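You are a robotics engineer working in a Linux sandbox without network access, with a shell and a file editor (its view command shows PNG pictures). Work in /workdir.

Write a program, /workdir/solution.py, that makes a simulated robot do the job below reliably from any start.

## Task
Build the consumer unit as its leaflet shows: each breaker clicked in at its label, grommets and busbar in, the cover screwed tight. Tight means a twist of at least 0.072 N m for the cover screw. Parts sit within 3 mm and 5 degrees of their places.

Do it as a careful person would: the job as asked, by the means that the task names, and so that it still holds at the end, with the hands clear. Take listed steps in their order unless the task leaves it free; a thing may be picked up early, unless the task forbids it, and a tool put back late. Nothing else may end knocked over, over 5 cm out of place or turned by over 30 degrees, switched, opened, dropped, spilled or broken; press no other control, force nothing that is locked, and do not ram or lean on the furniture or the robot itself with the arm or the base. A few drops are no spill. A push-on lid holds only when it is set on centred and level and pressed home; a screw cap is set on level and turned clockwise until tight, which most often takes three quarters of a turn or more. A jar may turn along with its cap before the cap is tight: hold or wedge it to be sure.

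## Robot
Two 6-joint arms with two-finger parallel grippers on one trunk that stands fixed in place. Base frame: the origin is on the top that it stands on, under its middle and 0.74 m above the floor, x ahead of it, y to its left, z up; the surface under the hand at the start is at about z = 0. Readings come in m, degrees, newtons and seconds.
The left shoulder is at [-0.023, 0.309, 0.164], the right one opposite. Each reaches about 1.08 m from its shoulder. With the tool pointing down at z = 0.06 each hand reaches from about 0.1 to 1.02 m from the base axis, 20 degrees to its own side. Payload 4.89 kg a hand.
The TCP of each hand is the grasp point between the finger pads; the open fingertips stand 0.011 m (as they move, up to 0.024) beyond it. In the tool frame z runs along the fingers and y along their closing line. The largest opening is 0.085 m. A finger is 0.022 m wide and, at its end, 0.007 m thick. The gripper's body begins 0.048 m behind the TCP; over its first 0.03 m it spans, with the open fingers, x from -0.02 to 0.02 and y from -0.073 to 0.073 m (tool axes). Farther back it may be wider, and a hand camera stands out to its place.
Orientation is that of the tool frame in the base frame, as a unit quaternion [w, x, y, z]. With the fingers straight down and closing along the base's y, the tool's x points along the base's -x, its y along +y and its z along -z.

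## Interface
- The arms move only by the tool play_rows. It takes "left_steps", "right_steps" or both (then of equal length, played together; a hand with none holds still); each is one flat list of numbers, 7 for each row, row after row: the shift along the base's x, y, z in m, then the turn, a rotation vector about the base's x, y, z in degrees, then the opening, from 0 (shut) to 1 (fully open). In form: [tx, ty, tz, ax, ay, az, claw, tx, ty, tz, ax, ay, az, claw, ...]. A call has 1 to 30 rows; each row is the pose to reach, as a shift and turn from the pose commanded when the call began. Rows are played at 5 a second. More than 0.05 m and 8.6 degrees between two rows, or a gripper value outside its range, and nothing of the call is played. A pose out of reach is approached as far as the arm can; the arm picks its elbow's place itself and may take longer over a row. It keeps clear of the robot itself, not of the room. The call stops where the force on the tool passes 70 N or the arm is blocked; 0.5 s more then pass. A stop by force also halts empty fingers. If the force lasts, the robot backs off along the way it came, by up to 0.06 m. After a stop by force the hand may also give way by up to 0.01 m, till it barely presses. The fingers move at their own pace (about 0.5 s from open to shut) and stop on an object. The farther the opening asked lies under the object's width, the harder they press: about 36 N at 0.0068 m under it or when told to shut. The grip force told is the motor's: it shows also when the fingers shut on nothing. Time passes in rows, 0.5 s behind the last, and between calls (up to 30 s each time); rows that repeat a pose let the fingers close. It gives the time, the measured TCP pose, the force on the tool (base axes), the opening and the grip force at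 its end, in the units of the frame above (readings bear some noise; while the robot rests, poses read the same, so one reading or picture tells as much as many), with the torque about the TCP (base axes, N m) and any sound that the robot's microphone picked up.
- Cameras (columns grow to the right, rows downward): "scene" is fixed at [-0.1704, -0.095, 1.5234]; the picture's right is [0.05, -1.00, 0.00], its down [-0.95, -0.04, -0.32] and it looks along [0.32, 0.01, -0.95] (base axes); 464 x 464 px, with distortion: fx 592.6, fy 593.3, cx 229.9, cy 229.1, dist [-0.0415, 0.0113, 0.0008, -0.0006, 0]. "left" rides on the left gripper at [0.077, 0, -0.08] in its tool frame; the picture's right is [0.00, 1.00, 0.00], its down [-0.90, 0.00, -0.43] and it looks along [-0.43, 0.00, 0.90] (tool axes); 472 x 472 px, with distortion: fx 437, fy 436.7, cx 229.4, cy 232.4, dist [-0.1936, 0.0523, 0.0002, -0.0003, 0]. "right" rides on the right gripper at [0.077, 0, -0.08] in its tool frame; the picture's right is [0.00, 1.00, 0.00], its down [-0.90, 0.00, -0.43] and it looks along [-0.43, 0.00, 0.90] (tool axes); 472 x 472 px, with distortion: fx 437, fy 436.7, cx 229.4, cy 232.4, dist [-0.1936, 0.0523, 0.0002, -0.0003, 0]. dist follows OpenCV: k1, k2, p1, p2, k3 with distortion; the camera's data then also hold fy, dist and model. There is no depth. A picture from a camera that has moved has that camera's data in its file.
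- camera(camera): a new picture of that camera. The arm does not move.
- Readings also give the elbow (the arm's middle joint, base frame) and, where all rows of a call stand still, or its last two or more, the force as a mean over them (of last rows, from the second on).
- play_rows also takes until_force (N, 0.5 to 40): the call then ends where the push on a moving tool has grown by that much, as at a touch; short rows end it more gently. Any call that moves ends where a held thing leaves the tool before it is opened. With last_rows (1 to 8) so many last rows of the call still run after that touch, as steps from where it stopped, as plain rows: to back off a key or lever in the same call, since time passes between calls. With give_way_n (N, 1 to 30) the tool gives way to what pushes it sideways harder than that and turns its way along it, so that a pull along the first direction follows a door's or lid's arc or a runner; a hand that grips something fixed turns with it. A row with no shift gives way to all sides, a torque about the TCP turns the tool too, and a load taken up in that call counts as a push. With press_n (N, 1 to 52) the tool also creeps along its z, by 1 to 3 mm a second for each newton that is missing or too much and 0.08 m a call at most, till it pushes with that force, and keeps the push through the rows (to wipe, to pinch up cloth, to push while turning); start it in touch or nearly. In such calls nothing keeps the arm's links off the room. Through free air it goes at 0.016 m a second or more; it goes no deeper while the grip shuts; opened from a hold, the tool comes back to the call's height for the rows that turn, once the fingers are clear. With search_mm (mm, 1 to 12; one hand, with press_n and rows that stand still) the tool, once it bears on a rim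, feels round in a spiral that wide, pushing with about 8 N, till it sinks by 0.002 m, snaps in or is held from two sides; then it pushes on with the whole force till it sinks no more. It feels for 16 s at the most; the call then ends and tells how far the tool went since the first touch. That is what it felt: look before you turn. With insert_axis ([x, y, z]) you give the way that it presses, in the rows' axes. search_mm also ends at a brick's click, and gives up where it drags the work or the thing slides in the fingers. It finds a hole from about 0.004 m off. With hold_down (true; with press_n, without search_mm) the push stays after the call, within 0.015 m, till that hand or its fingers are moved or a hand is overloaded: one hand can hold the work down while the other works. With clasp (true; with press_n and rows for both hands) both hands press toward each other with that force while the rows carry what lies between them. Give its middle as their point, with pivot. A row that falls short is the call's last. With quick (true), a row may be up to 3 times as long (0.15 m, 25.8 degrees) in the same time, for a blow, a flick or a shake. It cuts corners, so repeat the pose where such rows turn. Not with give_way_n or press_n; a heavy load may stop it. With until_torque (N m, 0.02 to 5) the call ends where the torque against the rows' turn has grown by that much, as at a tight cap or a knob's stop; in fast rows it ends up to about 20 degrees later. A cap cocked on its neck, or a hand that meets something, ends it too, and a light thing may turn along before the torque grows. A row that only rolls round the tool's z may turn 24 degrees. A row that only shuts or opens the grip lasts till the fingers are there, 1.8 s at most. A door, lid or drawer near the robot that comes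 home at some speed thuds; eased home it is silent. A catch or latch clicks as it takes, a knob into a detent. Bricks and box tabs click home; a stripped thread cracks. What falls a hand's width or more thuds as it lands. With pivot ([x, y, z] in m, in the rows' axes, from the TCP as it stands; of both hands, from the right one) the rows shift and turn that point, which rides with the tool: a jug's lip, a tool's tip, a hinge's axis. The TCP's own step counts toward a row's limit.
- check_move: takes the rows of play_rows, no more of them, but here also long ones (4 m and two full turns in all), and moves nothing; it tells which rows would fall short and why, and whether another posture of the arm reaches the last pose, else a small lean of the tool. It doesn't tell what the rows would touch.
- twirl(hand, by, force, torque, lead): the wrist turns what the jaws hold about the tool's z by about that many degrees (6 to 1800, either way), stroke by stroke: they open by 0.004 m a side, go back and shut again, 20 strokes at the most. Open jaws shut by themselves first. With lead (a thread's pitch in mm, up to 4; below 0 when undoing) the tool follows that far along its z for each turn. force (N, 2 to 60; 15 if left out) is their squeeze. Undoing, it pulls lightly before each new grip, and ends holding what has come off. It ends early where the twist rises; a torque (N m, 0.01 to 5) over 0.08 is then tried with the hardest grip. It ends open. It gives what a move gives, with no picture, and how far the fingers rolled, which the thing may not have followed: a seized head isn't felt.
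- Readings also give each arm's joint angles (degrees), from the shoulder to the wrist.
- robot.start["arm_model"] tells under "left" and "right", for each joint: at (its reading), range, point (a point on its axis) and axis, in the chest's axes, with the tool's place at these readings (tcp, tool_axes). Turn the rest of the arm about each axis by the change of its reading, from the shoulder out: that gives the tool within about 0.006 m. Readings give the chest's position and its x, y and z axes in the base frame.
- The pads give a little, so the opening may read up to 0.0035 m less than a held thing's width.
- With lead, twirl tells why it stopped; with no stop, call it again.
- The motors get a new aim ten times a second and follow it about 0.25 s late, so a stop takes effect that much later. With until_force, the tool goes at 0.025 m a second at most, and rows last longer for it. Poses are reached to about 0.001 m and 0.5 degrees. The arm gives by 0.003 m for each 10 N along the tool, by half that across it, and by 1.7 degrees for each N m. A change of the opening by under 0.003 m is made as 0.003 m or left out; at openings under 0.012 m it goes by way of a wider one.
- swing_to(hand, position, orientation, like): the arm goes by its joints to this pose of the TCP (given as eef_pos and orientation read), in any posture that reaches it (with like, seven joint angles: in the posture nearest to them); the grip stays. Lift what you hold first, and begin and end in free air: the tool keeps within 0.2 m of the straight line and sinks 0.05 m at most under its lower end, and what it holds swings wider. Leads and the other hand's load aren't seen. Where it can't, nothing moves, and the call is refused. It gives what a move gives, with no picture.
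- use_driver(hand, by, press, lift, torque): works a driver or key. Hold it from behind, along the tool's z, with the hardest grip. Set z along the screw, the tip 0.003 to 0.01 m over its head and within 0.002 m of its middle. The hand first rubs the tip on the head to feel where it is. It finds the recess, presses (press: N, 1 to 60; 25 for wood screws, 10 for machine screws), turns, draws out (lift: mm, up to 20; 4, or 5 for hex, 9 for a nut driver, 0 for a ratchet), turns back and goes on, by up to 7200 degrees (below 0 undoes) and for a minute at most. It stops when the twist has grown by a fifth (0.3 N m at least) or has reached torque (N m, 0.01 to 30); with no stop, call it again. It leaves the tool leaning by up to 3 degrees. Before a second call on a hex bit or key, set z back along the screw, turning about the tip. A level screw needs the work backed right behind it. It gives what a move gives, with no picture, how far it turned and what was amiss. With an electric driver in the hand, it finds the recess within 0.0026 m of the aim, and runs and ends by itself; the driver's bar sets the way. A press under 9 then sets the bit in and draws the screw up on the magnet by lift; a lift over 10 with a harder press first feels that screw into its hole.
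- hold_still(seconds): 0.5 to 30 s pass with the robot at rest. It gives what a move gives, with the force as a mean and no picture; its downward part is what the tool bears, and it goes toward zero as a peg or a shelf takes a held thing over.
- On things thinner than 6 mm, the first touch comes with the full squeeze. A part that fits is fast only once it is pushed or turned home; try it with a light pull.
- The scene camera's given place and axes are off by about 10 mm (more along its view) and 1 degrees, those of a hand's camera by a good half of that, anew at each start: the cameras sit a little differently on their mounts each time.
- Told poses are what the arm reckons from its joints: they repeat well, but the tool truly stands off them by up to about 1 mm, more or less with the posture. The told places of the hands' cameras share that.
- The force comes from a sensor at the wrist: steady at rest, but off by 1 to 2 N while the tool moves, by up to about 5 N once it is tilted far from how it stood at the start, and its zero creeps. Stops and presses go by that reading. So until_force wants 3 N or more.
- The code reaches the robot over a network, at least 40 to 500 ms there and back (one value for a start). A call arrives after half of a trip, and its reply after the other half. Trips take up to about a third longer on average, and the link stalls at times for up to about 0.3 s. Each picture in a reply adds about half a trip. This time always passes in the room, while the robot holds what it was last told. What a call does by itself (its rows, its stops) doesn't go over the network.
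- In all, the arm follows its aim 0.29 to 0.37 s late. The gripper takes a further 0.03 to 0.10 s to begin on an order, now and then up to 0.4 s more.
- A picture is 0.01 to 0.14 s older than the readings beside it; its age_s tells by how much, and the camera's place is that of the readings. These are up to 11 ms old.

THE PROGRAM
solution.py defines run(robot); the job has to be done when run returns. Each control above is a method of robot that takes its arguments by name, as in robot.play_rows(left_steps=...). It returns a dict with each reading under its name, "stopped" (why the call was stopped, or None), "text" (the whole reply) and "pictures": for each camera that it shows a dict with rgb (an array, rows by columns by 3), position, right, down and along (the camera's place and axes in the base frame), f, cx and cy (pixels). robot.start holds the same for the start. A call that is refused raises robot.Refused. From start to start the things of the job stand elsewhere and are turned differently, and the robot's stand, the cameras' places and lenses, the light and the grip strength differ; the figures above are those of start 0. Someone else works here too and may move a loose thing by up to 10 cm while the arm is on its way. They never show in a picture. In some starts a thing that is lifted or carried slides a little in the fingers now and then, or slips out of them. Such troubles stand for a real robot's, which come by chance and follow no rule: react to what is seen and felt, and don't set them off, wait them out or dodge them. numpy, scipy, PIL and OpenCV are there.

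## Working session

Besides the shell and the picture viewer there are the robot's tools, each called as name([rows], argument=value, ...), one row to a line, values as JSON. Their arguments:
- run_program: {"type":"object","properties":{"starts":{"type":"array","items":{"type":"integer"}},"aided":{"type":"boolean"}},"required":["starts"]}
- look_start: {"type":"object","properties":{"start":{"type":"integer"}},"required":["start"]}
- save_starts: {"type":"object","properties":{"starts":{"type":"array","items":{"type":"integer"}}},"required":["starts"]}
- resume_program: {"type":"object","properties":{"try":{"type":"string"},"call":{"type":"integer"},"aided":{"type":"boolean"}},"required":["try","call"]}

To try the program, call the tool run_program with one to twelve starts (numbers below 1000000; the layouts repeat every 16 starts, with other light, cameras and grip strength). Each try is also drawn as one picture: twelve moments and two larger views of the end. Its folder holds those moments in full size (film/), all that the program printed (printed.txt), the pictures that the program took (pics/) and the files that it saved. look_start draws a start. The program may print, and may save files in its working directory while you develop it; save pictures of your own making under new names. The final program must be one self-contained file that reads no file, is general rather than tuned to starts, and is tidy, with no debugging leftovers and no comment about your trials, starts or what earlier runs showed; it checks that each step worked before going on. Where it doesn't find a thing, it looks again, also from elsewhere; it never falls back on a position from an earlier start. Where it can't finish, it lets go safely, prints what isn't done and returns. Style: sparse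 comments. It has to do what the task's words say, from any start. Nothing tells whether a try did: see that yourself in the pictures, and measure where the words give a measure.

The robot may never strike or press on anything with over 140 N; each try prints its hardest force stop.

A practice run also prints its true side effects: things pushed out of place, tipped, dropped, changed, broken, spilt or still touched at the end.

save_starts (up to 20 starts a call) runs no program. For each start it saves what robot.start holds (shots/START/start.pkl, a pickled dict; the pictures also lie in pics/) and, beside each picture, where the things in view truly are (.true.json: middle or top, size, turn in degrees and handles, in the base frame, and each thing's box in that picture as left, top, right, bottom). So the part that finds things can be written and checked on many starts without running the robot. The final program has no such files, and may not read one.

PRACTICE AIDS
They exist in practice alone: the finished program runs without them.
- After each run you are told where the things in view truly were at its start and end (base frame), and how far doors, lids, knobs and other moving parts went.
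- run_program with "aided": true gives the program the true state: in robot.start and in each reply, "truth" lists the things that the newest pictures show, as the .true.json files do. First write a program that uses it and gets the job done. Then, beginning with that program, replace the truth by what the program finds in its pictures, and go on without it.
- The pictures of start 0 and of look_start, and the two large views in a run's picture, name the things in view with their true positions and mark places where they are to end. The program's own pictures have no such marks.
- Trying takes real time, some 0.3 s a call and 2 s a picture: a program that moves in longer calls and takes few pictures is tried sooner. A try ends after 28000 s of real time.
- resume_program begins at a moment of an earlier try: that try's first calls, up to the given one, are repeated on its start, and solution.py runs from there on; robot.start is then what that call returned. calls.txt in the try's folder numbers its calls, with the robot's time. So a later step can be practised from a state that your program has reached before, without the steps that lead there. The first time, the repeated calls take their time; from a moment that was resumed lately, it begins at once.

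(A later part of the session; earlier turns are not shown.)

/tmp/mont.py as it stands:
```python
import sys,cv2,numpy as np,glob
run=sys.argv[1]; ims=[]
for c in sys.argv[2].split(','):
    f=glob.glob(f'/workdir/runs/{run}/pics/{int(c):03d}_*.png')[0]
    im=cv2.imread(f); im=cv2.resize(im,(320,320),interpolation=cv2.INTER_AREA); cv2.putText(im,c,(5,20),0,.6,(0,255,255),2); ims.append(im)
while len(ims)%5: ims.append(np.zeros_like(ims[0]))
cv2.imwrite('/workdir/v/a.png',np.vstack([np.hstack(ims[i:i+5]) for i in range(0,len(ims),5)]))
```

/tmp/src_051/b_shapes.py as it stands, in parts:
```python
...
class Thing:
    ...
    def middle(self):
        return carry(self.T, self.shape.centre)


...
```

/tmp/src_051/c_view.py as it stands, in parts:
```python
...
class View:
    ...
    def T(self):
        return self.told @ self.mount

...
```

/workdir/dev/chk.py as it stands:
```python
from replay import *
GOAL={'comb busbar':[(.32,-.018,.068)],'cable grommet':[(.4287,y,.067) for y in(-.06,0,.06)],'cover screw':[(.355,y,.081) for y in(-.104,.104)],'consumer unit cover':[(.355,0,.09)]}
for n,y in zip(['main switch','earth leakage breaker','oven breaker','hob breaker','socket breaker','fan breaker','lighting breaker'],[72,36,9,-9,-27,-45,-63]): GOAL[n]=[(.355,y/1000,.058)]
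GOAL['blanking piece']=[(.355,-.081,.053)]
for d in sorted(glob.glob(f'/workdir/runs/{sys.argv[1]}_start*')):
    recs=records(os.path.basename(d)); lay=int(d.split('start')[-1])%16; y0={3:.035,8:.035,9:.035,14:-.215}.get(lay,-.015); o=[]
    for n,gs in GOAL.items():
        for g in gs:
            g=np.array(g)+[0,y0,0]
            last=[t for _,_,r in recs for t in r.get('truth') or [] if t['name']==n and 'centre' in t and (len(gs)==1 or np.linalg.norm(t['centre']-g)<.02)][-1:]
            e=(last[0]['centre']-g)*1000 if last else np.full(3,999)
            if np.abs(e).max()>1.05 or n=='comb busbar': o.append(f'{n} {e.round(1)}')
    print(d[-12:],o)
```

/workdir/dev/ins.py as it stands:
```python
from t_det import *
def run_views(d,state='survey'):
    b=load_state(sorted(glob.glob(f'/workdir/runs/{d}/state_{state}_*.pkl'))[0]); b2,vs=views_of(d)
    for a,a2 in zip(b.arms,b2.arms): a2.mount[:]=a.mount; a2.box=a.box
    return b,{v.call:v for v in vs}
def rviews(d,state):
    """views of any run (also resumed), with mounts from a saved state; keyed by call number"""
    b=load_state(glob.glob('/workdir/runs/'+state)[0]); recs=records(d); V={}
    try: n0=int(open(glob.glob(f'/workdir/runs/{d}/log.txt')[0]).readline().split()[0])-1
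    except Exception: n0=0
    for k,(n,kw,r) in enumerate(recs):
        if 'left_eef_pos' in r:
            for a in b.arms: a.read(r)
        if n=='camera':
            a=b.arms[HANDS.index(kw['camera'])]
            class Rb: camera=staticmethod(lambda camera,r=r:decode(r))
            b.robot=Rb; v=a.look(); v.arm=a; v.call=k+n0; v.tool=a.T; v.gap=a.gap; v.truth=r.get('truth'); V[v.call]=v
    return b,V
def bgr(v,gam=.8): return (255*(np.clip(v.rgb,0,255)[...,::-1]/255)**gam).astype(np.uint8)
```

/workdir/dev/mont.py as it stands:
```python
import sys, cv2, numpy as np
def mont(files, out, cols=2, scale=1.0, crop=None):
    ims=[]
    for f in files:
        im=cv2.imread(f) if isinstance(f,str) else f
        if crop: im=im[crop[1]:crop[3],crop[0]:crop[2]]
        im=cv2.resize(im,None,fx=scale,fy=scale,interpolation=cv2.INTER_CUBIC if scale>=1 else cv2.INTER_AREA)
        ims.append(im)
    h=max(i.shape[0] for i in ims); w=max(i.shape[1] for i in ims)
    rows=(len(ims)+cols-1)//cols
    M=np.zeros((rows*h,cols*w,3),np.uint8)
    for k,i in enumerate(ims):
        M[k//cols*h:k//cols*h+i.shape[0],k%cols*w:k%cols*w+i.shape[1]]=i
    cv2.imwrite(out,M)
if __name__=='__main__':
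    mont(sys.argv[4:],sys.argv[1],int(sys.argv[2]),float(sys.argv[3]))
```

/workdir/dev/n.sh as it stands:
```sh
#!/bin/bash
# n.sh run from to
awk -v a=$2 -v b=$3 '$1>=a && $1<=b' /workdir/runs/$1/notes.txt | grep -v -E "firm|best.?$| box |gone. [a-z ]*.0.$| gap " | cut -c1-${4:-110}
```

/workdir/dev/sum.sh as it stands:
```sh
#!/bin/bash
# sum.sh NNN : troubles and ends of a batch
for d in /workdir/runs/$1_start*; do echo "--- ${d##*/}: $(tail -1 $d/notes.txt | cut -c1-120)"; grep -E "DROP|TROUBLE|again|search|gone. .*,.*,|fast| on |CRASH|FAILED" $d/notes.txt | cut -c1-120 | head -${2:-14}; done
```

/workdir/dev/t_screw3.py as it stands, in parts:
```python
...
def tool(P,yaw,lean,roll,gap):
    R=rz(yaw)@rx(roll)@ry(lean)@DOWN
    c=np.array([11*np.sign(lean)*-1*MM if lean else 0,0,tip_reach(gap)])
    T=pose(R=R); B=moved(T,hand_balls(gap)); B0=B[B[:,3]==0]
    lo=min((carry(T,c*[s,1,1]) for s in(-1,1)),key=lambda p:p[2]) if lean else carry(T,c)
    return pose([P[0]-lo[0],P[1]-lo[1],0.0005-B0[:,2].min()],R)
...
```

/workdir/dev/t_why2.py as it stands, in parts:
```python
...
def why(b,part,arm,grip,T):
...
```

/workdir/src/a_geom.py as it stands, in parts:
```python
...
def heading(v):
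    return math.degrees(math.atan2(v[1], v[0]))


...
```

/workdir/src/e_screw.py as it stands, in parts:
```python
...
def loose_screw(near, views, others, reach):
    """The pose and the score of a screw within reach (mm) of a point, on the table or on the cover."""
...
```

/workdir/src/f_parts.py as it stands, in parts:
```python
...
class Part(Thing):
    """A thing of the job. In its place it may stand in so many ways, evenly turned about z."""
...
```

run_program(starts=[145,146,147,148,149,150,151,152], aided=true)

```text
start 145: the program ran to its end; ended at 1604 s after 588 calls; force stops 0; side effects: none; picture: runs/057_start145/film.png
truly, at the start (base frame, m): comb busbar middle [0.12, -0.15, 0.014], turned -179.0 degrees; cable grommet middle [0.179, 0.254, 0.015], turned 123.0 degrees; cable grommet middle [0.244, 0.178, 0.015], turned -133.0 degrees; cable grommet middle [0.115, 0.008, 0.015], turned -24.0 degrees; consumer unit cover middle [0.376, 0.305, 0.013], turned -81.0 degrees; earth leakage breaker middle [0.133, -0.244, 0.018], turned -26.0 degrees; oven breaker middle [0.25, -0.308, 0.041], turned -95.0 degrees; hob breaker middle [0.348, -0.188, 0.041], turned -96.0 degrees; socket breaker middle [0.386, -0.424, 0.041], turned -72.0 degrees; fan breaker middle [0.251, -0.236, 0.041], turned -92.0 degrees; lighting breaker middle [0.38, -0.295, 0.041], turned -63.0 degrees; blanking piece middle [0.26, -0.388, 0.036], turned -67.0 degrees; consumer unit leaflet middle [0.584, 0.131, 0.133], turned -91.0 degrees; electric cross screwdriver middle [0.482, -0.302, 0.159], turned -85.0 degrees; way bar (green end pushed in: it drives in; red: o middle [0.478, -0.302, 0.108], slid to 0.005 (shut -0.005, open 0.005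); box leaflet middle [0.831, -0.19, 0.133], turned 90.0 degrees
truly, at the end (base frame, m): cable grommet middle [0.429, -0.015, 0.067], turned 90.0 degrees; cable grommet middle [0.429, 0.045, 0.067], turned -90.0 degrees; cable grommet middle [0.429, -0.075, 0.067], turned -90.0 degrees; consumer unit cover middle [0.355, -0.015, 0.09], turned -90.0 degrees; main switch middle [0.355, 0.057, 0.058], turned -90.0 degrees; earth leakage breaker middle [0.355, 0.021, 0.058], turned -90.0 degrees; oven breaker middle [0.355, -0.006, 0.058], turned -90.0 degrees; hob breaker middle [0.355, -0.024, 0.058], turned -90.0 degrees; socket breaker middle [0.355, -0.042, 0.058], turned -90.0 degrees; fan breaker middle [0.355, -0.06, 0.058], turned -90.0 degrees; lighting breaker middle [0.355, -0.078, 0.058], turned -90.0 degrees; blanking piece middle [0.355, -0.096, 0.053], turned 90.0 degrees; cover screw middle [0.355, 0.089, 0.081], turned -5.0 degrees; cover screw middle [0.355, -0.119, 0.081], turned 168.0 degrees
truly, parts that move: way bar (green end pushed in: it drives in; red: o slides from -5 (shut) to 5 (open) mm: 5 at the start, 5 to 5 on the way, 5 at the end; electric cross screwdriver shaft turns from 0 (shut) to 360 (open) degrees: 0 at the start, 0 to 0 on the way, 0 at the end

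start 146: the program ran to its end; ended at 1185 s after 438 calls; force stops 0; side effects: none; picture: runs/057_start146/film.png
truly, at the start (base frame, m): comb busbar middle [0.132, 0.036, 0.014], turned 50.0 degrees; cable grommet middle [0.149, 0.242, 0.015], turned -23.0 degrees; cable grommet middle [0.21, 0.16, 0.023], turned -90.0 degrees; cable grommet middle [0.21, 0.1, 0.023], turned -90.0 degrees; consumer unit cover middle [0.361, 0.274, 0.013], turned -97.0 degrees; earth leakage breaker middle [0.189, -0.136, 0.018], turned 76.0 degrees; oven breaker middle [0.223, -0.306, 0.041], turned -87.0 degrees; hob breaker middle [0.383, -0.212, 0.041], turned -89.0 degrees; socket breaker middle [0.376, -0.358, 0.041], turned -86.0 degrees; fan breaker middle [0.261, -0.24, 0.041], turned -82.0 degrees; lighting breaker middle [0.381, -0.29, 0.041], turned -66.0 degrees; cover screw middle [0.152, 0.346, 0.004], turned -137.0 degrees; cover screw middle [0.158, 0.182, 0.003], turned -68.0 degrees; consumer unit leaflet middle [0.579, 0.022, 0.133], turned -90.0 degrees; electric cross screwdriver middle [0.504, -0.285, 0.159], turned -108.0 degrees; way bar (green end pushed in: it drives in; red: o middle [0.5, -0.283, 0.108], slid to 0.005 (shut -0.005, open 0.005)
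truly, at the end (base frame, m): consumer unit cover middle [0.355, -0.015, 0.09], turned -90.0 degrees; cover screw middle [0.355, -0.119, 0.081], turned 127.0 degrees
truly, parts that move: way bar (green end pushed in: it drives in; red: o slides from -5 (shut) to 5 (open) mm: 5 at the start, 5 to 5 on the way, 5 at the end; electric cross screwdriver shaft turns from 0 (shut) to 360 (open) degrees: 0 at the start, -4744.5 to 0 on the way, -4744.5 at the end

start 147: the program ran to its end; ended at 1417 s after 523 calls; force stops 0; side effects: none; picture: runs/057_start147/film.png
truly, at the start (base frame, m): comb busbar middle [0.106, 0.051, 0.014], turned 134.0 degrees; cable grommet middle [0.262, 0.238, 0.015], turned 82.0 degrees; cable grommet middle [0.102, 0.137, 0.015], turned -57.0 degrees; cable grommet middle [0.246, 0.083, 0.015], turned 167.0 degrees; consumer unit cover middle [0.362, 0.369, 0.013], turned -89.0 degrees; earth leakage breaker middle [0.135, -0.06, 0.018], turned 73.0 degrees; oven breaker middle [0.2, -0.149, 0.041], turned -107.0 degrees; hob breaker middle [0.369, -0.144, 0.041], turned -95.0 degrees; socket breaker middle [0.413, -0.27, 0.041], turned -114.0 degrees; fan breaker middle [0.229, -0.235, 0.041], turned -69.0 degrees; lighting breaker middle [0.332, -0.192, 0.041], turned -98.0 degrees; blanking piece middle [0.348, -0.353, 0.036], turned -69.0 degrees; cover screw middle [0.081, 0.198, 0.003], turned -128.0 degrees; consumer unit leaflet middle [0.593, 0.1, 0.133], turned -95.0 degrees; electric cross screwdriver middle [0.532, -0.26, 0.159], turned -65.0 degrees; way bar (green end pushed in: it drives in; red: o middle [0.528, -0.262, 0.108], slid to 0.005 (shut -0.005, open 0.005)
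truly, at the end (base frame, m): cable grommet middle [0.429, 0.096, 0.067], turned 90.0 degrees; cable grommet middle [0.429, 0.035, 0.067], turned -90.0 degrees; cable grommet middle [0.429, -0.025, 0.067], turned 90.0 degrees; consumer unit cover middle [0.355, 0.035, 0.09], turned -90.0 degrees; main switch middle [0.355, 0.107, 0.058], turned -90.0 degrees; earth leakage breaker middle [0.355, 0.071, 0.058], turned -90.0 degrees; oven breaker middle [0.355, 0.044, 0.058], turned -90.0 degrees; hob breaker middle [0.355, 0.026, 0.058], turned -90.0 degrees; socket breaker middle [0.355, 0.008, 0.058], turned -90.0 degrees; fan breaker middle [0.355, -0.01, 0.058], turned -90.0 degrees; lighting breaker middle [0.355, -0.028, 0.058], turned -90.0 degrees; blanking piece middle [0.355, -0.046, 0.053], turned 90.0 degrees; cover screw middle [0.355, 0.139, 0.081], turned -29.0 degrees; cover screw middle [0.355, -0.069, 0.081], turned 139.0 degrees
truly, parts that move: way bar (green end pushed in: it drives in; red: o slides from -5 (shut) to 5 (open) mm: 5 at the start, 5 to 5 on the way, 5 at the end; electric cross screwdriver shaft turns from 0 (shut) to 360 (open) degrees: 0 at the start, 0 to 0 on the way, 0 at the end

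start 148: the program ran to its end; ended at 1561 s after 566 calls; force stops 0; side effects: none; picture: runs/057_start148/film.png
truly, at the start (base frame, m): comb busbar middle [0.161, -0.038, 0.014], turned -83.0 degrees; cable grommet middle [0.094, 0.112, 0.015], turned 75.0 degrees; cable grommet middle [0.098, 0.013, 0.015], turned -172.0 degrees; consumer unit cover middle [0.35, 0.3, 0.013], turned -106.0 degrees; main switch middle [0.347, -0.442, 0.018], turned -132.0 degrees; earth leakage breaker middle [0.092, -0.128, 0.018], turned 18.0 degrees; oven breaker middle [0.21, -0.208, 0.041], turned -71.0 degrees; hob breaker middle [0.44, -0.195, 0.041], turned -103.0 degrees; socket breaker middle [0.366, -0.362, 0.041], turned -111.0 degrees; fan breaker middle [0.219, -0.307, 0.041], turned -93.0 degrees; lighting breaker middle [0.336, -0.225, 0.041], turned -94.0 degrees; blanking piece middle [0.227, -0.392, 0.036], turned -123.0 degrees; cover screw middle [0.193, 0.358, 0.004], turned 67.0 degrees; electric cross screwdriver middle [0.502, -0.294, 0.159], turned -80.0 degrees; consumer unit leaflet middle [0.614, 0.016, 0.133], turned -92.0 degrees; way bar (green end pushed in: it drives in; red: o middle [0.498, -0.294, 0.108], slid to 0.005 (shut -0.005, open 0.005)
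truly, at the end (base frame, m): cable grommet middle [0.429, -0.075, 0.067], turned 90.0 degrees; cable grommet middle [0.429, -0.015, 0.067], turned 90.0 degrees; cable grommet middle [0.429, 0.045, 0.067], turned -90.0 degrees; consumer unit cover middle [0.355, -0.015, 0.09], turned -90.0 degrees; main switch middle [0.355, 0.057, 0.058], turned -90.0 degrees; earth leakage breaker middle [0.355, 0.021, 0.058], turned -90.0 degrees; oven breaker middle [0.355, -0.006, 0.058], turned -90.0 degrees; hob breaker middle [0.355, -0.024, 0.058], turned -90.0 degrees; socket breaker middle [0.355, -0.042, 0.058], turned -90.0 degrees; fan breaker middle [0.355, -0.06, 0.058], turned -90.0 degrees; lighting breaker middle [0.355, -0.078, 0.058], turned -90.0 degrees; blanking piece middle [0.355, -0.096, 0.053], turned 90.0 degrees; cover screw middle [0.355, 0.089, 0.081], turned 125.0 degrees; cover screw middle [0.355, -0.119, 0.081], turned 142.0 degrees
truly, parts that move: way bar (green end pushed in: it drives in; red: o slides from -5 (shut) to 5 (open) mm: 5 at the start, 5 to 5 on the way, 5 at the end

start 149: the program ran to its end; ended at 1535 s after 491 calls; force stops 0; side effects: none; picture: runs/057_start149/film.png
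truly, at the start (base frame, m): comb busbar middle [0.128, -0.077, 0.014], turned 109.0 degrees; cable grommet middle [0.129, 0.079, 0.015], turned 105.0 degrees; cable grommet middle [0.261, 0.14, 0.015], turned 22.0 degrees; cable grommet middle [0.178, 0.1, 0.015], turned -120.0 degrees; consumer unit cover middle [0.346, 0.303, 0.013], turned 106.0 degrees; main switch middle [0.446, -0.407, 0.018], turned 55.0 degrees; earth leakage breaker middle [0.159, -0.204, 0.018], turned -20.0 degrees; oven breaker middle [0.321, -0.326, 0.041], turned -88.0 degrees; hob breaker middle [0.285, -0.198, 0.041], turned -77.0 degrees; socket breaker middle [0.286, -0.407, 0.041], turned -103.0 degrees; fan breaker middle [0.256, -0.252, 0.041], turned -80.0 degrees; lighting breaker middle [0.415, -0.193, 0.041], turned -108.0 degrees; electric cross screwdriver middle [0.522, -0.266, 0.159], turned -94.0 degrees; way bar (green end pushed in: it drives in; red: o middle [0.518, -0.266, 0.108], slid to 0.005 (shut -0.005, open 0.005); consumer unit leaflet middle [0.57, 0.082, 0.133], turned -88.0 degrees; electric cross screwdriver shaft middle [0.523, -0.266, 0.055], turned to 0.0 degrees (shut 0.0, open 360.0)
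truly, at the end (base frame, m): cable grommet middle [0.429, 0.045, 0.067], turned 90.0 degrees; cable grommet middle [0.429, -0.074, 0.067], turned 90.0 degrees; cable grommet middle [0.429, -0.015, 0.067], turned -89.0 degrees; consumer unit cover middle [0.355, -0.015, 0.09], turned -90.0 degrees; main switch middle [0.355, 0.057, 0.058], turned -90.0 degrees; earth leakage breaker middle [0.355, 0.021, 0.058], turned -90.0 degrees; oven breaker middle [0.355, -0.006, 0.058], turned -90.0 degrees; hob breaker middle [0.355, -0.024, 0.058], turned -90.0 degrees; socket breaker middle [0.355, -0.042, 0.058], turned -90.0 degrees; fan breaker middle [0.355, -0.06, 0.058], turned -90.0 degrees; lighting breaker middle [0.355, -0.078, 0.058], turned -90.0 degrees; blanking piece middle [0.355, -0.096, 0.053], turned 90.0 degrees; cover screw middle [0.355, 0.089, 0.081], turned -3.0 degrees
truly, parts that move: way bar (green end pushed in: it drives in; red: o slides from -5 (shut) to 5 (open) mm: 5 at the start, 5 to 5 on the way, 5 at the end; electric cross screwdriver shaft turns from 0 (shut) to 360 (open) degrees: 0 at the start, 0 to 0 on the way, 0 at the end

start 150: the program ran to its end; ended at 1471 s after 501 calls; force stops 0; side effects: none; picture: runs/057_start150/film.png
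truly, at the start (base frame, m): comb busbar middle [0.12, -0.012, 0.014], turned 89.0 degrees; cable grommet middle [0.142, 0.229, 0.015], turned 0.0 degrees; cable grommet middle [0.327, 0.149, 0.015], turned 155.0 degrees; cable grommet middle [0.174, 0.061, 0.015], turned -52.0 degrees; consumer unit cover middle [0.36, 0.301, 0.013], turned 86.0 degrees; main switch middle [0.508, -0.409, 0.018], turned -46.0 degrees; earth leakage breaker middle [0.117, -0.177, 0.018], turned 95.0 degrees; oven breaker middle [0.377, -0.308, 0.041], turned -97.0 degrees; hob breaker middle [0.366, -0.209, 0.041], turned -107.0 degrees; socket breaker middle [0.379, -0.36, 0.041], turned -96.0 degrees; fan breaker middle [0.175, -0.275, 0.041], turned -84.0 degrees; lighting breaker middle [0.259, -0.211, 0.041], turned -85.0 degrees; blanking piece middle [0.255, -0.369, 0.036], turned -103.0 degrees; cover screw middle [0.164, 0.397, 0.003], turned 156.0 degrees; cover screw middle [0.087, 0.272, 0.003], turned -74.0 degrees; consumer unit leaflet middle [0.613, 0.033, 0.133], turned -93.0 degrees
truly, at the end (base frame, m): cable grommet middle [0.429, -0.074, 0.067], turned 90.0 degrees; cable grommet middle [0.429, -0.014, 0.067], turned 90.0 degrees; cable grommet middle [0.429, 0.045, 0.067], turned -90.0 degrees; consumer unit cover middle [0.355, -0.015, 0.09], turned -90.0 degrees; main switch middle [0.355, 0.057, 0.058], turned -90.0 degrees; earth leakage breaker middle [0.355, 0.021, 0.058], turned -90.0 degrees; oven breaker middle [0.355, -0.006, 0.058], turned -90.0 degrees; hob breaker middle [0.355, -0.024, 0.058], turned -90.0 degrees; socket breaker middle [0.355, -0.042, 0.058], turned -90.0 degrees; fan breaker middle [0.355, -0.06, 0.058], turned -90.0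 degrees; lighting breaker middle [0.355, -0.078, 0.058], turned -90.0 degrees; blanking piece middle [0.355, -0.096, 0.053], turned 90.0 degrees; cover screw middle [0.355, 0.089, 0.081], turned 1.0 degrees
truly, parts that move: way bar (green end pushed in: it drives in; red: o slides from -5 (shut) to 5 (open) mm: 5 at the start, 5 to 5 on the way, 5 at the end

start 151: the program ran to its end; ended at 1662 s after 607 calls; force stops 0; side effects: none; picture: runs/057_start151/film.png
truly, at the start (base frame, m): comb busbar middle [0.136, 0.058, 0.014], turned 91.0 degrees; cable grommet middle [0.105, 0.226, 0.015], turned -38.0 degrees; cable grommet middle [0.097, 0.134, 0.015], turned -11.0 degrees; cable grommet middle [0.174, 0.071, 0.015], turned 156.0 degrees; consumer unit cover middle [0.37, 0.322, 0.013], turned 15.0 degrees; main switch middle [0.443, -0.439, 0.018], turned 93.0 degrees; earth leakage breaker middle [0.192, -0.18, 0.018], turned -128.0 degrees; oven breaker middle [0.281, -0.316, 0.041], turned -68.0 degrees; hob breaker middle [0.351, -0.183, 0.041], turned -98.0 degrees; socket breaker middle [0.337, -0.416, 0.041], turned -97.0 degrees; fan breaker middle [0.176, -0.282, 0.041], turned -100.0 degrees; lighting breaker middle [0.348, -0.244, 0.041], turned -94.0 degrees; blanking piece middle [0.306, -0.369, 0.036], turned -91.0 degrees; cover screw middle [0.203, 0.388, 0.004], turned 22.0 degrees; electric cross screwdriver middle [0.482, -0.281, 0.159], turned -107.0 degrees; way bar (green end pushed in: it drives in; red: o middle [0.478, -0.28, 0.108], slid to 0.005 (shut -0.005, open 0.005)
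truly, at the end (base frame, m): consumer unit cover middle [0.355, -0.015, 0.09], turned -90.0 degrees; cover screw middle [0.139, 0.461, 0.003], turned 60.0 degrees
truly, parts that move: way bar (green end pushed in: it drives in; red: o slides from -5 (shut) to 5 (open) mm: 5 at the start, 5 to 5 on the way, 5 at the end
FAILED screw 2 no hand can get at the screw

start 152: the program ran to its end; ended at 1341 s after 490 calls; force stops 0; side effects: none; picture: runs/057_start152/film.png
truly, at the start (base frame, m): comb busbar middle [0.142, 0.056, 0.005], turned -109.0 degrees; cable grommet middle [0.034, 0.186, 0.015], turned -106.0 degrees; cable grommet middle [0.067, 0.109, 0.015], turned 120.0 degrees; cable grommet middle [0.139, 0.123, 0.015], turned -154.0 degrees; consumer unit cover middle [0.376, 0.305, 0.013], turned -92.0 degrees; main switch middle [0.214, -0.086, 0.018], turned -108.0 degrees; earth leakage breaker middle [0.208, -0.171, 0.018], turned 128.0 degrees; oven breaker middle [0.203, -0.263, 0.041], turned -91.0 degrees; hob breaker middle [0.411, -0.154, 0.041], turned -85.0 degrees; socket breaker middle [0.294, -0.364, 0.041], turned -66.0 degrees; fan breaker middle [0.233, -0.223, 0.041], turned -98.0 degrees; lighting breaker middle [0.389, -0.23, 0.041], turned -78.0 degrees; electric cross screwdriver middle [0.515, -0.219, 0.159], turned -91.0 degrees; consumer unit leaflet middle [0.603, 0.146, 0.133], turned -95.0 degrees; electric cross screwdriver shaft middle [0.516, -0.219, 0.055], turned to 0.0 degrees (shut 0.0, open 360.0); tool block middle [0.516, -0.219, 0.035], turned -91.0 degrees
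truly, at the end (base frame, m): cable grommet middle [0.429, -0.025, 0.067], turned -90.0 degrees; cable grommet middle [0.429, 0.095, 0.067], turned 90.0 degrees; cable grommet middle [0.429, 0.035, 0.067], turned -90.0 degrees; consumer unit cover middle [0.355, 0.035, 0.09], turned -90.0 degrees; main switch middle [0.355, 0.107, 0.058], turned -90.0 degrees; earth leakage breaker middle [0.355, 0.071, 0.058], turned -90.0 degrees; oven breaker middle [0.355, 0.044, 0.058], turned -90.0 degrees; hob breaker middle [0.355, 0.026, 0.058], turned -90.0 degrees; socket breaker middle [0.355, 0.008, 0.058], turned -90.0 degrees; fan breaker middle [0.355, -0.01, 0.058], turned -90.0 degrees; lighting breaker middle [0.355, -0.028, 0.058], turned -90.0 degrees; blanking piece middle [0.355, -0.046, 0.053], turned 90.0 degrees; cover screw middle [0.355, -0.069, 0.081], turned 175.0 degrees; cover screw middle [0.355, 0.139, 0.081], turned -1.0 degrees
truly, parts that move: electric cross screwdriver shaft turns from 0 (shut) to 360 (open) degrees: 0 at the start, 0 to 0 on the way, 0 at the end; way bar (green end pushed in: it drives in; red: o slides from -5 (shut) to 5 (open) mm: 5 at the start, 5 to 5 on the way, 5 at the end
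```

```bash
cd /workdir; sed -i 's/|search|/|search [0-9]|/' dev/sum.sh; dev/sum.sh 057; cd dev; python3 chk.py 057
```

```text
--- 057_start145: 586 == DONE 1597 1109 188 368
138 TROUBLE the main switch slipped
145 search 3 [] [0.12, -0.09, 0.02] [1.0, -0.0, -0.0]
199 TROUBLE the earth leakage breaker slipped
205 gone? busbar [0.25, 0.23, 0.16, 0.0]
205 search 3 [] [0.15, -0.18, 0.02] [-1.0, -0.0, -0.0]
377 search 3 [] [0.34, -0.25, 0.0] [0.0, 1.0, -0.0]
396 search 3 [] [0.26, -0.29, 0.0] [-0.0, 1.0, 0.0]
415 search 3 [] [0.34, -0.35, 0.0] [0.0, 1.0, -0.0]
--- 057_start146: 436 == DONE 1177 851 120 365
--- 057_start147: 522 == DONE 1411 975 152 373
140 search 3 [] [0.2, -0.33, 0.02] [-1.0, -0.0, -0.0]
158 search 3 [] [0.13, -0.21, 0.02] [1.0, 0.0, -0.0]
--- 057_start148: 564 == DONE 1554 1086 167 380
161 TROUBLE something is in the way of the earth leakage breaker
168 search 3 [] [0.08, -0.07, 0.02] [1.0, -0.0, -0.01]
389 TROUBLE the screw slipped
403 search 3 [] [0.13, 0.21, 0.0] [-0.98, 0.0, 0.18]
471 search 14 [] [0.28, 0.31, 0.0] [-0.98, 0.0, 0.18]
--- 057_start149: 489 == DONE 1527 1037 148 377
137 TROUBLE the main switch has moved
144 search 3 [] [0.47, -0.47, 0.02] [1.0, 0.01, -0.01]
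--- 057_start150: 499 == DONE 1464 1011 153 364
--- 057_start151: 606 == FAILED screw 2 no hand can get at the screw
73 on [-0.7, 3.5, 11.4] [0.5, -0.8, 0.1]
150 TROUBLE the main switch slipped
164 search 3 [] [0.11, -0.08, 0.04] [0.0, 0.01, 1.0]
171 TROUBLE the main switch slipped
172 again the main switch slipped
179 gone? busbar [0.22, 0.19, 0.28, 0.0]
179 search 3 [] [0.12, 0.04, 0.02] [-0.99, -0.12, -0.01]
197 TROUBLE the main switch has moved
204 search 3 [] [0.12, 0.07, 0.02] [-0.99, -0.08, 0.08]
221 TROUBLE the main switch has moved
228 search 3 [] [0.12, 0.15, 0.04] [-0.12, -0.0, 0.99]
393 TROUBLE the busbar has moved
400 search 3 [] [0.15, 0.09, 0.0] [0.0, 1.0, 0.0]
419 search 3 [] [0.16, -0.18, 0.0] [0.0, 1.0, 0.0]
--- 057_start152: 488 == DONE 1334 934 123 367
330 TROUBLE the cover has moved
337 search 3 [] [0.42, 0.36, 0.01] [-0.0, 0.0, 1.0]
057_start145 ['comb busbar [ 0. -1.  0.]']
057_start146 ['comb busbar [ 0. -1.  0.]']
057_start147 ['comb busbar [ 0. -0.  0.]']
057_start148 ['comb busbar [0. 0. 0.]']
057_start149 ['comb busbar [0. 1. 0.]']
057_start150 ['comb busbar [0. 0. 0.]']
057_start151 ['comb busbar [0. 0. 0.]', 'cover screw [999 999 999]', 'cover screw [0. 0. 5.]']
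057_start152 ['comb busbar [1. 1. 0.]']
```

```bash
cd /workdir; dev/n.sh 057_start151 480 610 130 | tail -60; cat dev/t_why2.py | head -40; grep -n "FOOT\|FLANGE" src/*.py | head; python3 /tmp/mont.py 057_start151 $(ls runs/057_start151/pics | grep png | awk -F_ '{printf "%d\n",$1}' | tail -10 | paste -sd,)
```

```text
481 locate busbar 0.56 [0.26, -0.57, -0.46] 0.24 
481 down [0.08, -0.12, 0.15] 0.48
485 in hand 0.57 [1.42, 0.49, 0.2] [-0.01, 0.12, 0.24]
487 touch [0.3, 0.3, 8.5] [-0.1, -1.7, 1.1]
489 search [-1.81, -0.69, -0.52] [0.0, -2.0, 0.6]
491 press [-1.31, -0.49, -0.92] [0.3, -2.5, 3.2] 
494 seated 0.65 119.8 [0.32, -0.75, -0.86] 0.94
494 == 13 cover 1360 982
494 plan cover left True 1.06 1.0
497 locate cover 0.84 [-0.18, 0.0, 0.65] 0.28 
500 locate cover 0.64 [-0.19, 0.21, -0.38] 0.25 
500 down [0.68, 0.26, -0.01] 0.36
504 in hand 0.63 [0.18, -0.59, -0.12] [0.21, 0.43, -0.09]
506 touch [-0.0, 0.2, 6.1] [0.1, 0.6, -0.6]
508 search [0.46, 2.58, 0.54] [-0.2, 0.8, -1.4]
510 press [0.76, 2.58, -0.06] [0.0, 2.3, 2.2] 
513 seated 0.74 211.6 [0.28, 0.72, 0.18] 0.34
513 == 14 screw 1 1411 1011
518    lying 0.8 standing 0.69
518 speck [0.08, 0.27, 0.0] 0.8
518 plan screw left False -0.12 0.87
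520    lying 0.83 standing 0.74
520 locate screw 0.83 [0.0, 0.0, 0.0] 0.0 
523    lying 0.73 standing 0.74
523 locate screw 0.73 [-0.1, 0.7, 0.0] 0.0 
529 down [0.2, -0.04, -0.76] 0.058
534 set [0.05, -0.13, 0.84]
540    lying 0.81 standing 0.71
540 speck [0.32, 0.22, 0.0] 0.81
540 plan screw left True 0.98 1.0
542    lying 0.8 standing 0.82
542 locate screw 0.8 [0.0, 0.0, 0.0] 0.0 
545    lying 0.73 standing 0.71
545 locate screw 0.7 [0.7, -0.7, 0.0] 0.0 
548 down [0.1, -0.0, -1.06] 0.005
556 level 1.31 toward [0.0, -0.98]
560 probe [0.0, 0.0] [0.15, 0.36, -0.7]
563 probe [-0.6, -1.2] [-0.55, -1.34, -0.2]
566 probe [-1.6, 0.4] [-1.35, 0.56, -0.1]
572 probe [1.4, -0.8] [0.9, -0.5, -7.9]
574 == 15 screw 2 1572 1104
578    lying 0.18 standing 0.43
578 speck [0.38, 0.46, 0.0] 0.43
583    lying 0.8 standing 0.7
583 speck [0.2, 0.39, 0.0] 0.8
583 plan screw right False 1.79 0.97
588    lying 0.76 standing 0.71
588 locate screw 0.72 [0.0, 0.0, 0.0] 0.0 
591    lying 0.39 standing 0.36
591 locate screw 0.36 [4.3, 1.7, 0.0] 0.0 
591 TROUBLE the screw has moved
596    lying 0.44 standing 0.4
596 speck [0.2, 0.39, 0.0] 0.44
606    lying 0.67 standing 0.53
606 speck [0.14, 0.46, 0.0] 0.67
606 search 3 [] [0.14, 0.46, 0.0] [-0.98, 0.0, 0.18]
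606 == FAILED screw 2 no hand can get at the screw
from ins import *
np.set_printoptions(suppress=True,precision=3,linewidth=170)
def why(b,part,arm,grip,T):
    tool=T@grip.T
    if tool[2,2]>-0.05: return 'up'
    sp=arm.space(grip.opening,without=[part])
    way=[arm.chain.ik(P,margin=5) for P in (tool,blend(tool,hoist(part.shape,T,tool),.025/apart(tool,hoist(part.shape,T,tool))[0]),hoist(part.shape,T,tool),approach(tool))]
    if any(q is None for q in way): return 'ik'+''.join('x' if q is None else '.' for q in way)
    if any(q[2]<18 or not 14<q[4]<166 for q in way): return 'sing'
    if np.ptp(way,axis=0).max()>70: return 'jump'
    g=np.array([sp.gaps(q) for q in way]).min(0)
    def dist(t):
        return min(Solids([t]).gaps(np.r_[moved(arm.chain.fk(q),sp.hand),*arm_balls(arm.chain,q)[1:]]).min() for q in way)
    w=min([t for t in b.obstacles() if t is not part],key=dist)
    return f'{w.name[:5]}{g[0]*1000:.0f}(hand {sp.of_hand(tool)*1000:.1f} jaw {sp.room.gaps(moved(tool, jaw_balls(grip.width, grip.opening))).min()*1000:.1f})'+(f' rob{g[1]*1000:.0f}' if g[1]<.005 else '')+(f' fl{g[2]*1000:.0f}' if g[2]<0 else '')
if __name__=='__main__':
  b=load_state(glob.glob('/workdir/runs/040_start83/state_14*')[0])
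  p=Part('screw',24); p.T=pickle.load(open('/tmp/T83.pkl','rb')); b.things.append(p)
  print([(t.name,t.middle.round(2).tolist()) for t in b.things if not getattr(t,'done',0)])
  g=[g for g in p.kind.grips if g.final][0]
  for a in b.arms:
    for k in range(24):
        T=b.box.T@shift(HOLES[1],0,LID_Z+STANDING)@turn(rz(15*k)); w=why(b,p,a,g,T)
        if not w.startswith('ik'): print(a.name,round(heading((T@g.T)[:3,2])),w)
src/d_room.py:82:FLANGE = tube(76, 30)
src/d_room.py:83:FOOT = Shape([rod("grey", 0, 0, 76, (0, 95), solid=False), rod("grey", 0, 0, 77, (37, 95)), rod("grey", 0, 0, 62, (37, 232))], 1000)
src/d_room.py:97:    links = [(FOOT, pose(chain.base)), (HOUSING, pose(shoulder + 0.062 * side, across)),
src/h_bench.py:35:        self.unseen = [block_out((710, 1500), 1500, 420)] + [Thing("foot", FLANGE, pose(a.chain.base)) for a in self.arms]
src/h_bench.py:36:        self.stands = [MAST[0]] + [Thing("foot", FOOT, pose(arm.chain.base)) for arm in self.arms]
```

View /workdir/v/a.png

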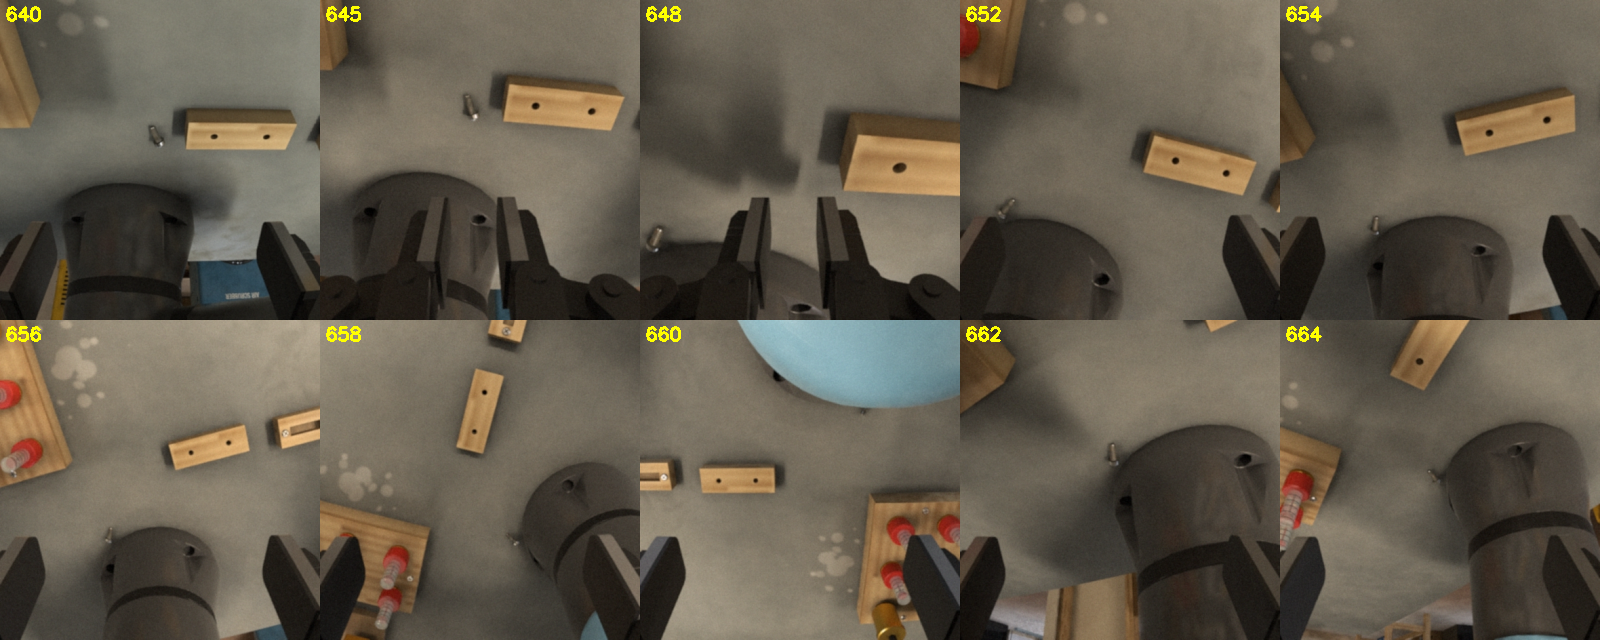

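```bash
cd /workdir; sed -n 60,198p src/d_room.py; cd dev; cat > t_151.py <<'E'
from t_why2 import *
b,V=rviews('057_start151','057_start151/state_14*')
p=Part('screw',72); ks=sorted(V)[-2:]
p.T,s=loose_screw(np.array([.139,.461,.003]),[V[k] for k in ks],b.things,6); b.things.append(p); pickle.dump(p.T,open('/tmp/T151.pkl','wb'))
print(p.middle,s,heading(p.T[:3,2]),[t for t in V[ks[-1]].truth if 'screw' in t['name']][:1])
print([(t.name,t.middle.round(2).tolist(),(t.shape.bounds[1]*1000).round()) for t in b.things if t.name=='foreign'])
from collections import Counter
for a in b.arms:
    o=[]
    for k,g in enumerate(p.kind.grips):
        w=why(b,p,a,g,p.T); tool=p.T@g.T
        o.append((w,k,round(heading(-tool[:3,2])),round(math.degrees(math.acos(-tool[2,2]))),round(heading(tool[:3,0])),g.width))
    print(a.name,Counter(w[0][:4] for w in o))
    import re
    def sc(w):
        n=[float(x) for x in re.findall(r'-?\d+\.?\d*',w[0])]; return min(n) if n else -999
    for w in sorted(o,key=sc)[::-1][:10]: print('  ',w)
E
export OMP_NUM_THREADS=1 OPENBLAS_NUM_THREADS=1; python3 t_151.py
```

```text
def overlaps(thing, others):
    def depth(a, b):
        return -Solids([b]).gaps(moved(a.T, np.r_[part_balls(a.shape), [[*a.shape.centre, 0]]])).min()

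    return any(max(depth(thing, other), depth(other, thing)) > 0.003 for other in others)


def finger_shape(gap):
    tip, g = tip_reach(gap) / MM, gap / 2 / MM
    pieces = []
    for s in (-1, 1):
        pieces += [box("black", 11.8, (s * (g - 0.7), s * (g + 8.5)), (tip - 39, tip + 0.8)),
                   box("black", 9, (s * g, s * (g + 15)), (tip - 39, tip - 3)),
                   box("black", 20, (s * (g - 2), s * (g + 32)), (-70, tip - 34))]
    return Shape(pieces, 1000)


def tube(r, length):
    return Shape([rod("grey", 0, 0, r, (0, length))], 1000)


FLANGE = tube(76, 30)
FOOT = Shape([rod("grey", 0, 0, 76, (0, 95), solid=False), rod("grey", 0, 0, 77, (37, 95)), rod("grey", 0, 0, 62, (37, 232))], 1000)
HOUSING, UPPER_TUBE, ELBOW, FORE_TUBE = tube(63, 150), tube(52, 425), tube(60, 270), tube(44, 392)
WRIST_TUBE, KNUCKLE = tube(42, 250), tube(42, 160)
GRIPPER = Shape([rod("grey", 0, 0, 42, (-300, -78)), box("grey", 21, 74, (-90, 25)),
                 box("grey", (-57, 102), 20, (-112, -70))], 1000)
MAST = [Thing("mast", Shape([rod("grey", 0, 0, 48, (0, 80)), box("grey", (-100, 68), 28, (80, 104))], 1000), pose()),
        Thing("mast", Shape([rod("grey", 0, 0, 18, (0, 700)), rod("grey", 0, 0, 110, (700, 1100))], 1000), pose((0, 0, 0.1), ry(-14)))]
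SELF_MARGIN = 0.016


def arm_things(chain, q):
    """The links, from the base to the hand."""
    T, side, shoulder, elbow, wrist, out = chain.frames(q)
    across = aiming(side, Z)
    links = [(FOOT, pose(chain.base)), (HOUSING, pose(shoulder + 0.062 * side, across)),
             (UPPER_TUBE, pose(shoulder + 0.138 * side, aiming(elbow - shoulder, side))),
             (FORE_TUBE, pose(elbow + 0.007 * side, aiming(wrist - elbow, side))),
             (ELBOW, pose(elbow - 0.058 * side, across)), (WRIST_TUBE, pose(wrist - 0.06 * side, across)),
             (KNUCKLE, pose(wrist + SIDE * side - 0.055 * out, aiming(out, side))), (GRIPPER, T)]
    return [Thing("arm", shape, place) for shape, place in links]


def arm_balls(chain, q):
    """The tool pose, and balls along the upper arm, the forearm and the wrist."""
    T, side, shoulder, elbow, wrist, out = chain.frames(q)
    knuckle, top = wrist + SIDE * side, T[:3, 3] - HAND * T[:3, 2]

    def row(a, b, n, r):
        return np.c_[a + np.linspace(0, 1, n)[:, None] * (b - a), np.full(n, r)]

    heel = shoulder - 0.03 * unit(elbow - shoulder)
    upper = [row(shoulder + 0.1 * side, shoulder + 0.175 * side, 3, 0.066), row(heel + 0.138 * side, elbow + 0.138 * side, 9, 0.062),
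             row(elbow - 0.02 * side, elbow + 0.17 * side, 4, 0.07)]
    fore = row(elbow, wrist, 9, 0.052)
    joints = [row(wrist - 0.025 * side, knuckle, 5, 0.05), row(knuckle - 0.025 * out, top, 4, 0.05),
              row(top - 0.025 * T[:3, 2], top + 0.07 * T[:3, 2], 4, 0.05)]
    return T, np.concatenate(upper), fore, np.concatenate(joints)


class Space:
    """Tells how clear of the room and of the robot a posture of one arm is."""

    def __init__(self, chain, things, other_arm, stalls, gap, load=None, floor=0.0):
        self.chain, self.stalls, self.floor = chain, stalls, floor
        self.room, self.robot = Solids(things), Solids(other_arm + MAST)
        self.hand = hand_balls(gap) if load is None else np.r_[hand_balls(gap), load]
        self.knuckles = (np.abs(self.hand[:, 1]) > gap / 2 + 0.012) & (self.hand[:, 3] > 0.009)

    def of_hand(self, T):
        return self.room.gaps(moved(T, self.hand)).min()

    def gaps(self, q):
        """To the room, to the robot itself, and down to the floor level."""
        T, upper, fore, wrist = arm_balls(self.chain, q)
        hand, own = moved(T, self.hand), arm_things(self.chain, q)
        balls = np.r_[hand, wrist, fore, upper]
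        bulk = np.where(balls[:, 3] > 0.015, 0.007, 0)
        bulk[:len(hand)] -= 0.011 * self.knuckles
        n, m = len(hand) + len(wrist), len(balls) - len(upper)
        robot = min((self.robot.gaps(balls) + bulk).min(), (Solids(own[:3]).gaps(balls[:n]) + bulk[:n]).min(),
                    Solids(own[3:4]).gaps(hand).min() + 0.007)
        robot = min([robot - SELF_MARGIN] + [effort(q, stall) - 0.04 for stall in self.stalls])
        balls[len(hand):len(hand) + 5, 3] += 0.014
        balls[n:m, 3] += 0.014
        room = self.room.gaps(balls)
        room[m:] *= 6  # the upper arm's way is known closely, and it can't be lifted
        return np.array([room.min(), robot, (balls[:m, 2] - balls[:m, 3]).min() - self.floor])


LEVERS = np.radians([0.6, 0.6, 0.5, 0.3, 0.27, 0.12])
WAY_MARGINS = np.array([0.018, 0.008, 0.0])


def effort(a, b):
    """Roughly how far the hand goes between two postures."""
    return np.linalg.norm((a - b) * LEVERS, axis=-1)


def route(space, start, goal, margins, rounds=500):
    """Postures that lead from start to goal; near its ends the way may be as tight as they are."""
    ends = [(q, np.minimum(space.gaps(q) - 0.001, margins)) for q in (start, goal)]

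    def fits(q):
        need = np.min([margins] + [gaps + 0.2 * max(0, effort(q, end) - 0.15) for end, gaps in ends], 0)
        return (space.gaps(q) >= need).all()

    def free(a, b):
        n = math.ceil(effort(a, b) / 0.02)
        return all(fits(a + (b - a) * k / n) for k in sorted(range(1, n + 1), key=lambda k: -(k & -k)))

    def shorten(way):
        if len(way) < 3:
            return way
        far = next(k for k in range(len(way) - 1, 0, -1) if k == 1 or free(way[0], way[k]))
        return way[:1] + shorten(way[far:])

    if free(start, goal):
        return [start, goal]
    for rise in (0.04, 0.1, 0.2):
        way = [start, *(space.chain.ik(shift(z=rise) @ space.chain.fk(q)) for q in (start, goal)), goal]
        if all(q is not None for q in way) and all(free(a, b) for a, b in zip(way, way[1:])):
            return shorten(way)
    rng, trees = np.random.default_rng(1), [[[start]], [[goal]]]
    for k in range(rounds):
        aim = start + rng.random(6) * (goal - start) + rng.normal(size=6) * (15 + k / 8) * [1, 0.6, 0.8, 0.8, 0.6, 1.5]
        aim = np.clip(aim, space.chain.limits[:, 0] + 5, space.chain.limits[:, 1] - 5)
        aim[4] = np.clip(aim[4], 8, 165)
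        for side, longest in ((k % 2, 0.25), (1 - k % 2, np.inf)):
            branch = min(trees[side], key=lambda way: effort(way[-1], aim))
            aim = branch[-1] + (aim - branch[-1]) * min(1, longest / max(effort(branch[-1], aim), 1e-9))
            if not free(branch[-1], aim):
                break
            trees[side].append(branch + [aim])
        else:
            return shorten(trees[0][-1] + trees[1][-1][-2::-1])
    return None
[0.14  0.458 0.003] 0.6719415499407948 152.0 [{'name': 'cover screw', 'centre': [0.139, 0.461, 0.003], 'size': [0.009, 0.009, 0.018], 'yaw': 60.0, 'tilt': 80, 'foot_top_z': [-0.004, 0.011]}]
[('foreign', [0.33, 0.54, 0.04], array([69., 92., 85.]))]
left Counter({'ikxx': 381, 'ikx.': 54, 'foot': 42, 'unse': 19, 'fore': 18, 'ik..': 9, 'ik.x': 4, 'hold': 2})
   ('foot-7(hand -6.8 jaw -1.3) rob-8', 478, 47, 50, -133, 0.0046)
   ('foot-10(hand -9.8 jaw -4.2) rob-11', 456, 47, 50, -133, 0.0046)
   ('forei-12(hand -6.9 jaw -1.5) rob-10', 386, 17, 40, -163, 0.0046)
   ('forei-12(hand -8.4 jaw -4.5) rob-13', 364, 17, 40, -163, 0.0046)
   ('foot-10(hand -10.4 jaw -3.3) rob-15', 340, 2, 50, -178, 0.0089)
   ('foot-11(hand -10.9 jaw -4.0) rob-15', 338, 2, 50, -178, 0.0089)
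   ('foot-10(hand -9.5 jaw -1.1) rob-16', 304, -13, 60, 167, 0.0089)
   ('foot-10(hand -10.4 jaw -2.1) rob-16', 302, -13, 60, 167, 0.0089)
   ('foot-10(hand -9.6 jaw -3.8) rob-17', 473, 47, 40, 47, 0.0046)
   ('foot-11(hand -10.7 jaw -3.3) rob-18', 522, 62, 50, -118, 0.0046)
right Counter({'foot': 245, 'ikxx': 225, 'ik..': 32, 'box-': 8, 'hold': 6, 'cove': 4, 'ik.x': 4, 'sing': 4, 'ikx.': 1})
   ('foot-10(hand -10.0 jaw -0.9) rob-26', 260, -28, 60, 152, 0.0089)
   ('foot-10(hand -10.4 jaw -2.2) rob-26', 258, -28, 60, 152, 0.0089)
   ('foot-10(hand -10.0 jaw -1.0) rob-26 fl-27', 259, -28, 60, -28, 0.0089)
   ('foot-10(hand -10.4 jaw -2.3) rob-26 fl-27', 257, -28, 60, -28, 0.0089)
   ('foot-14(hand -14.0 jaw -5.3) rob-31', 288, -13, 40, 167, 0.0089)
   ('foot-14(hand -14.0 jaw -5.4) rob-31', 287, -13, 40, -13, 0.0089)
   ('foot-15(hand -14.7 jaw -6.4) rob-32', 286, -13, 40, 167, 0.0089)
   ('foot-15(hand -14.7 jaw -6.4) rob-32', 285, -13, 40, -13, 0.0089)
   ('foot-12(hand -11.7 jaw -2.5) rob-32', 252, -28, 50, 152, 0.0089)
   ('foot-12(hand -11.7 jaw -2.6) rob-32 fl-3', 251, -28, 50, -28, 0.0089)
```

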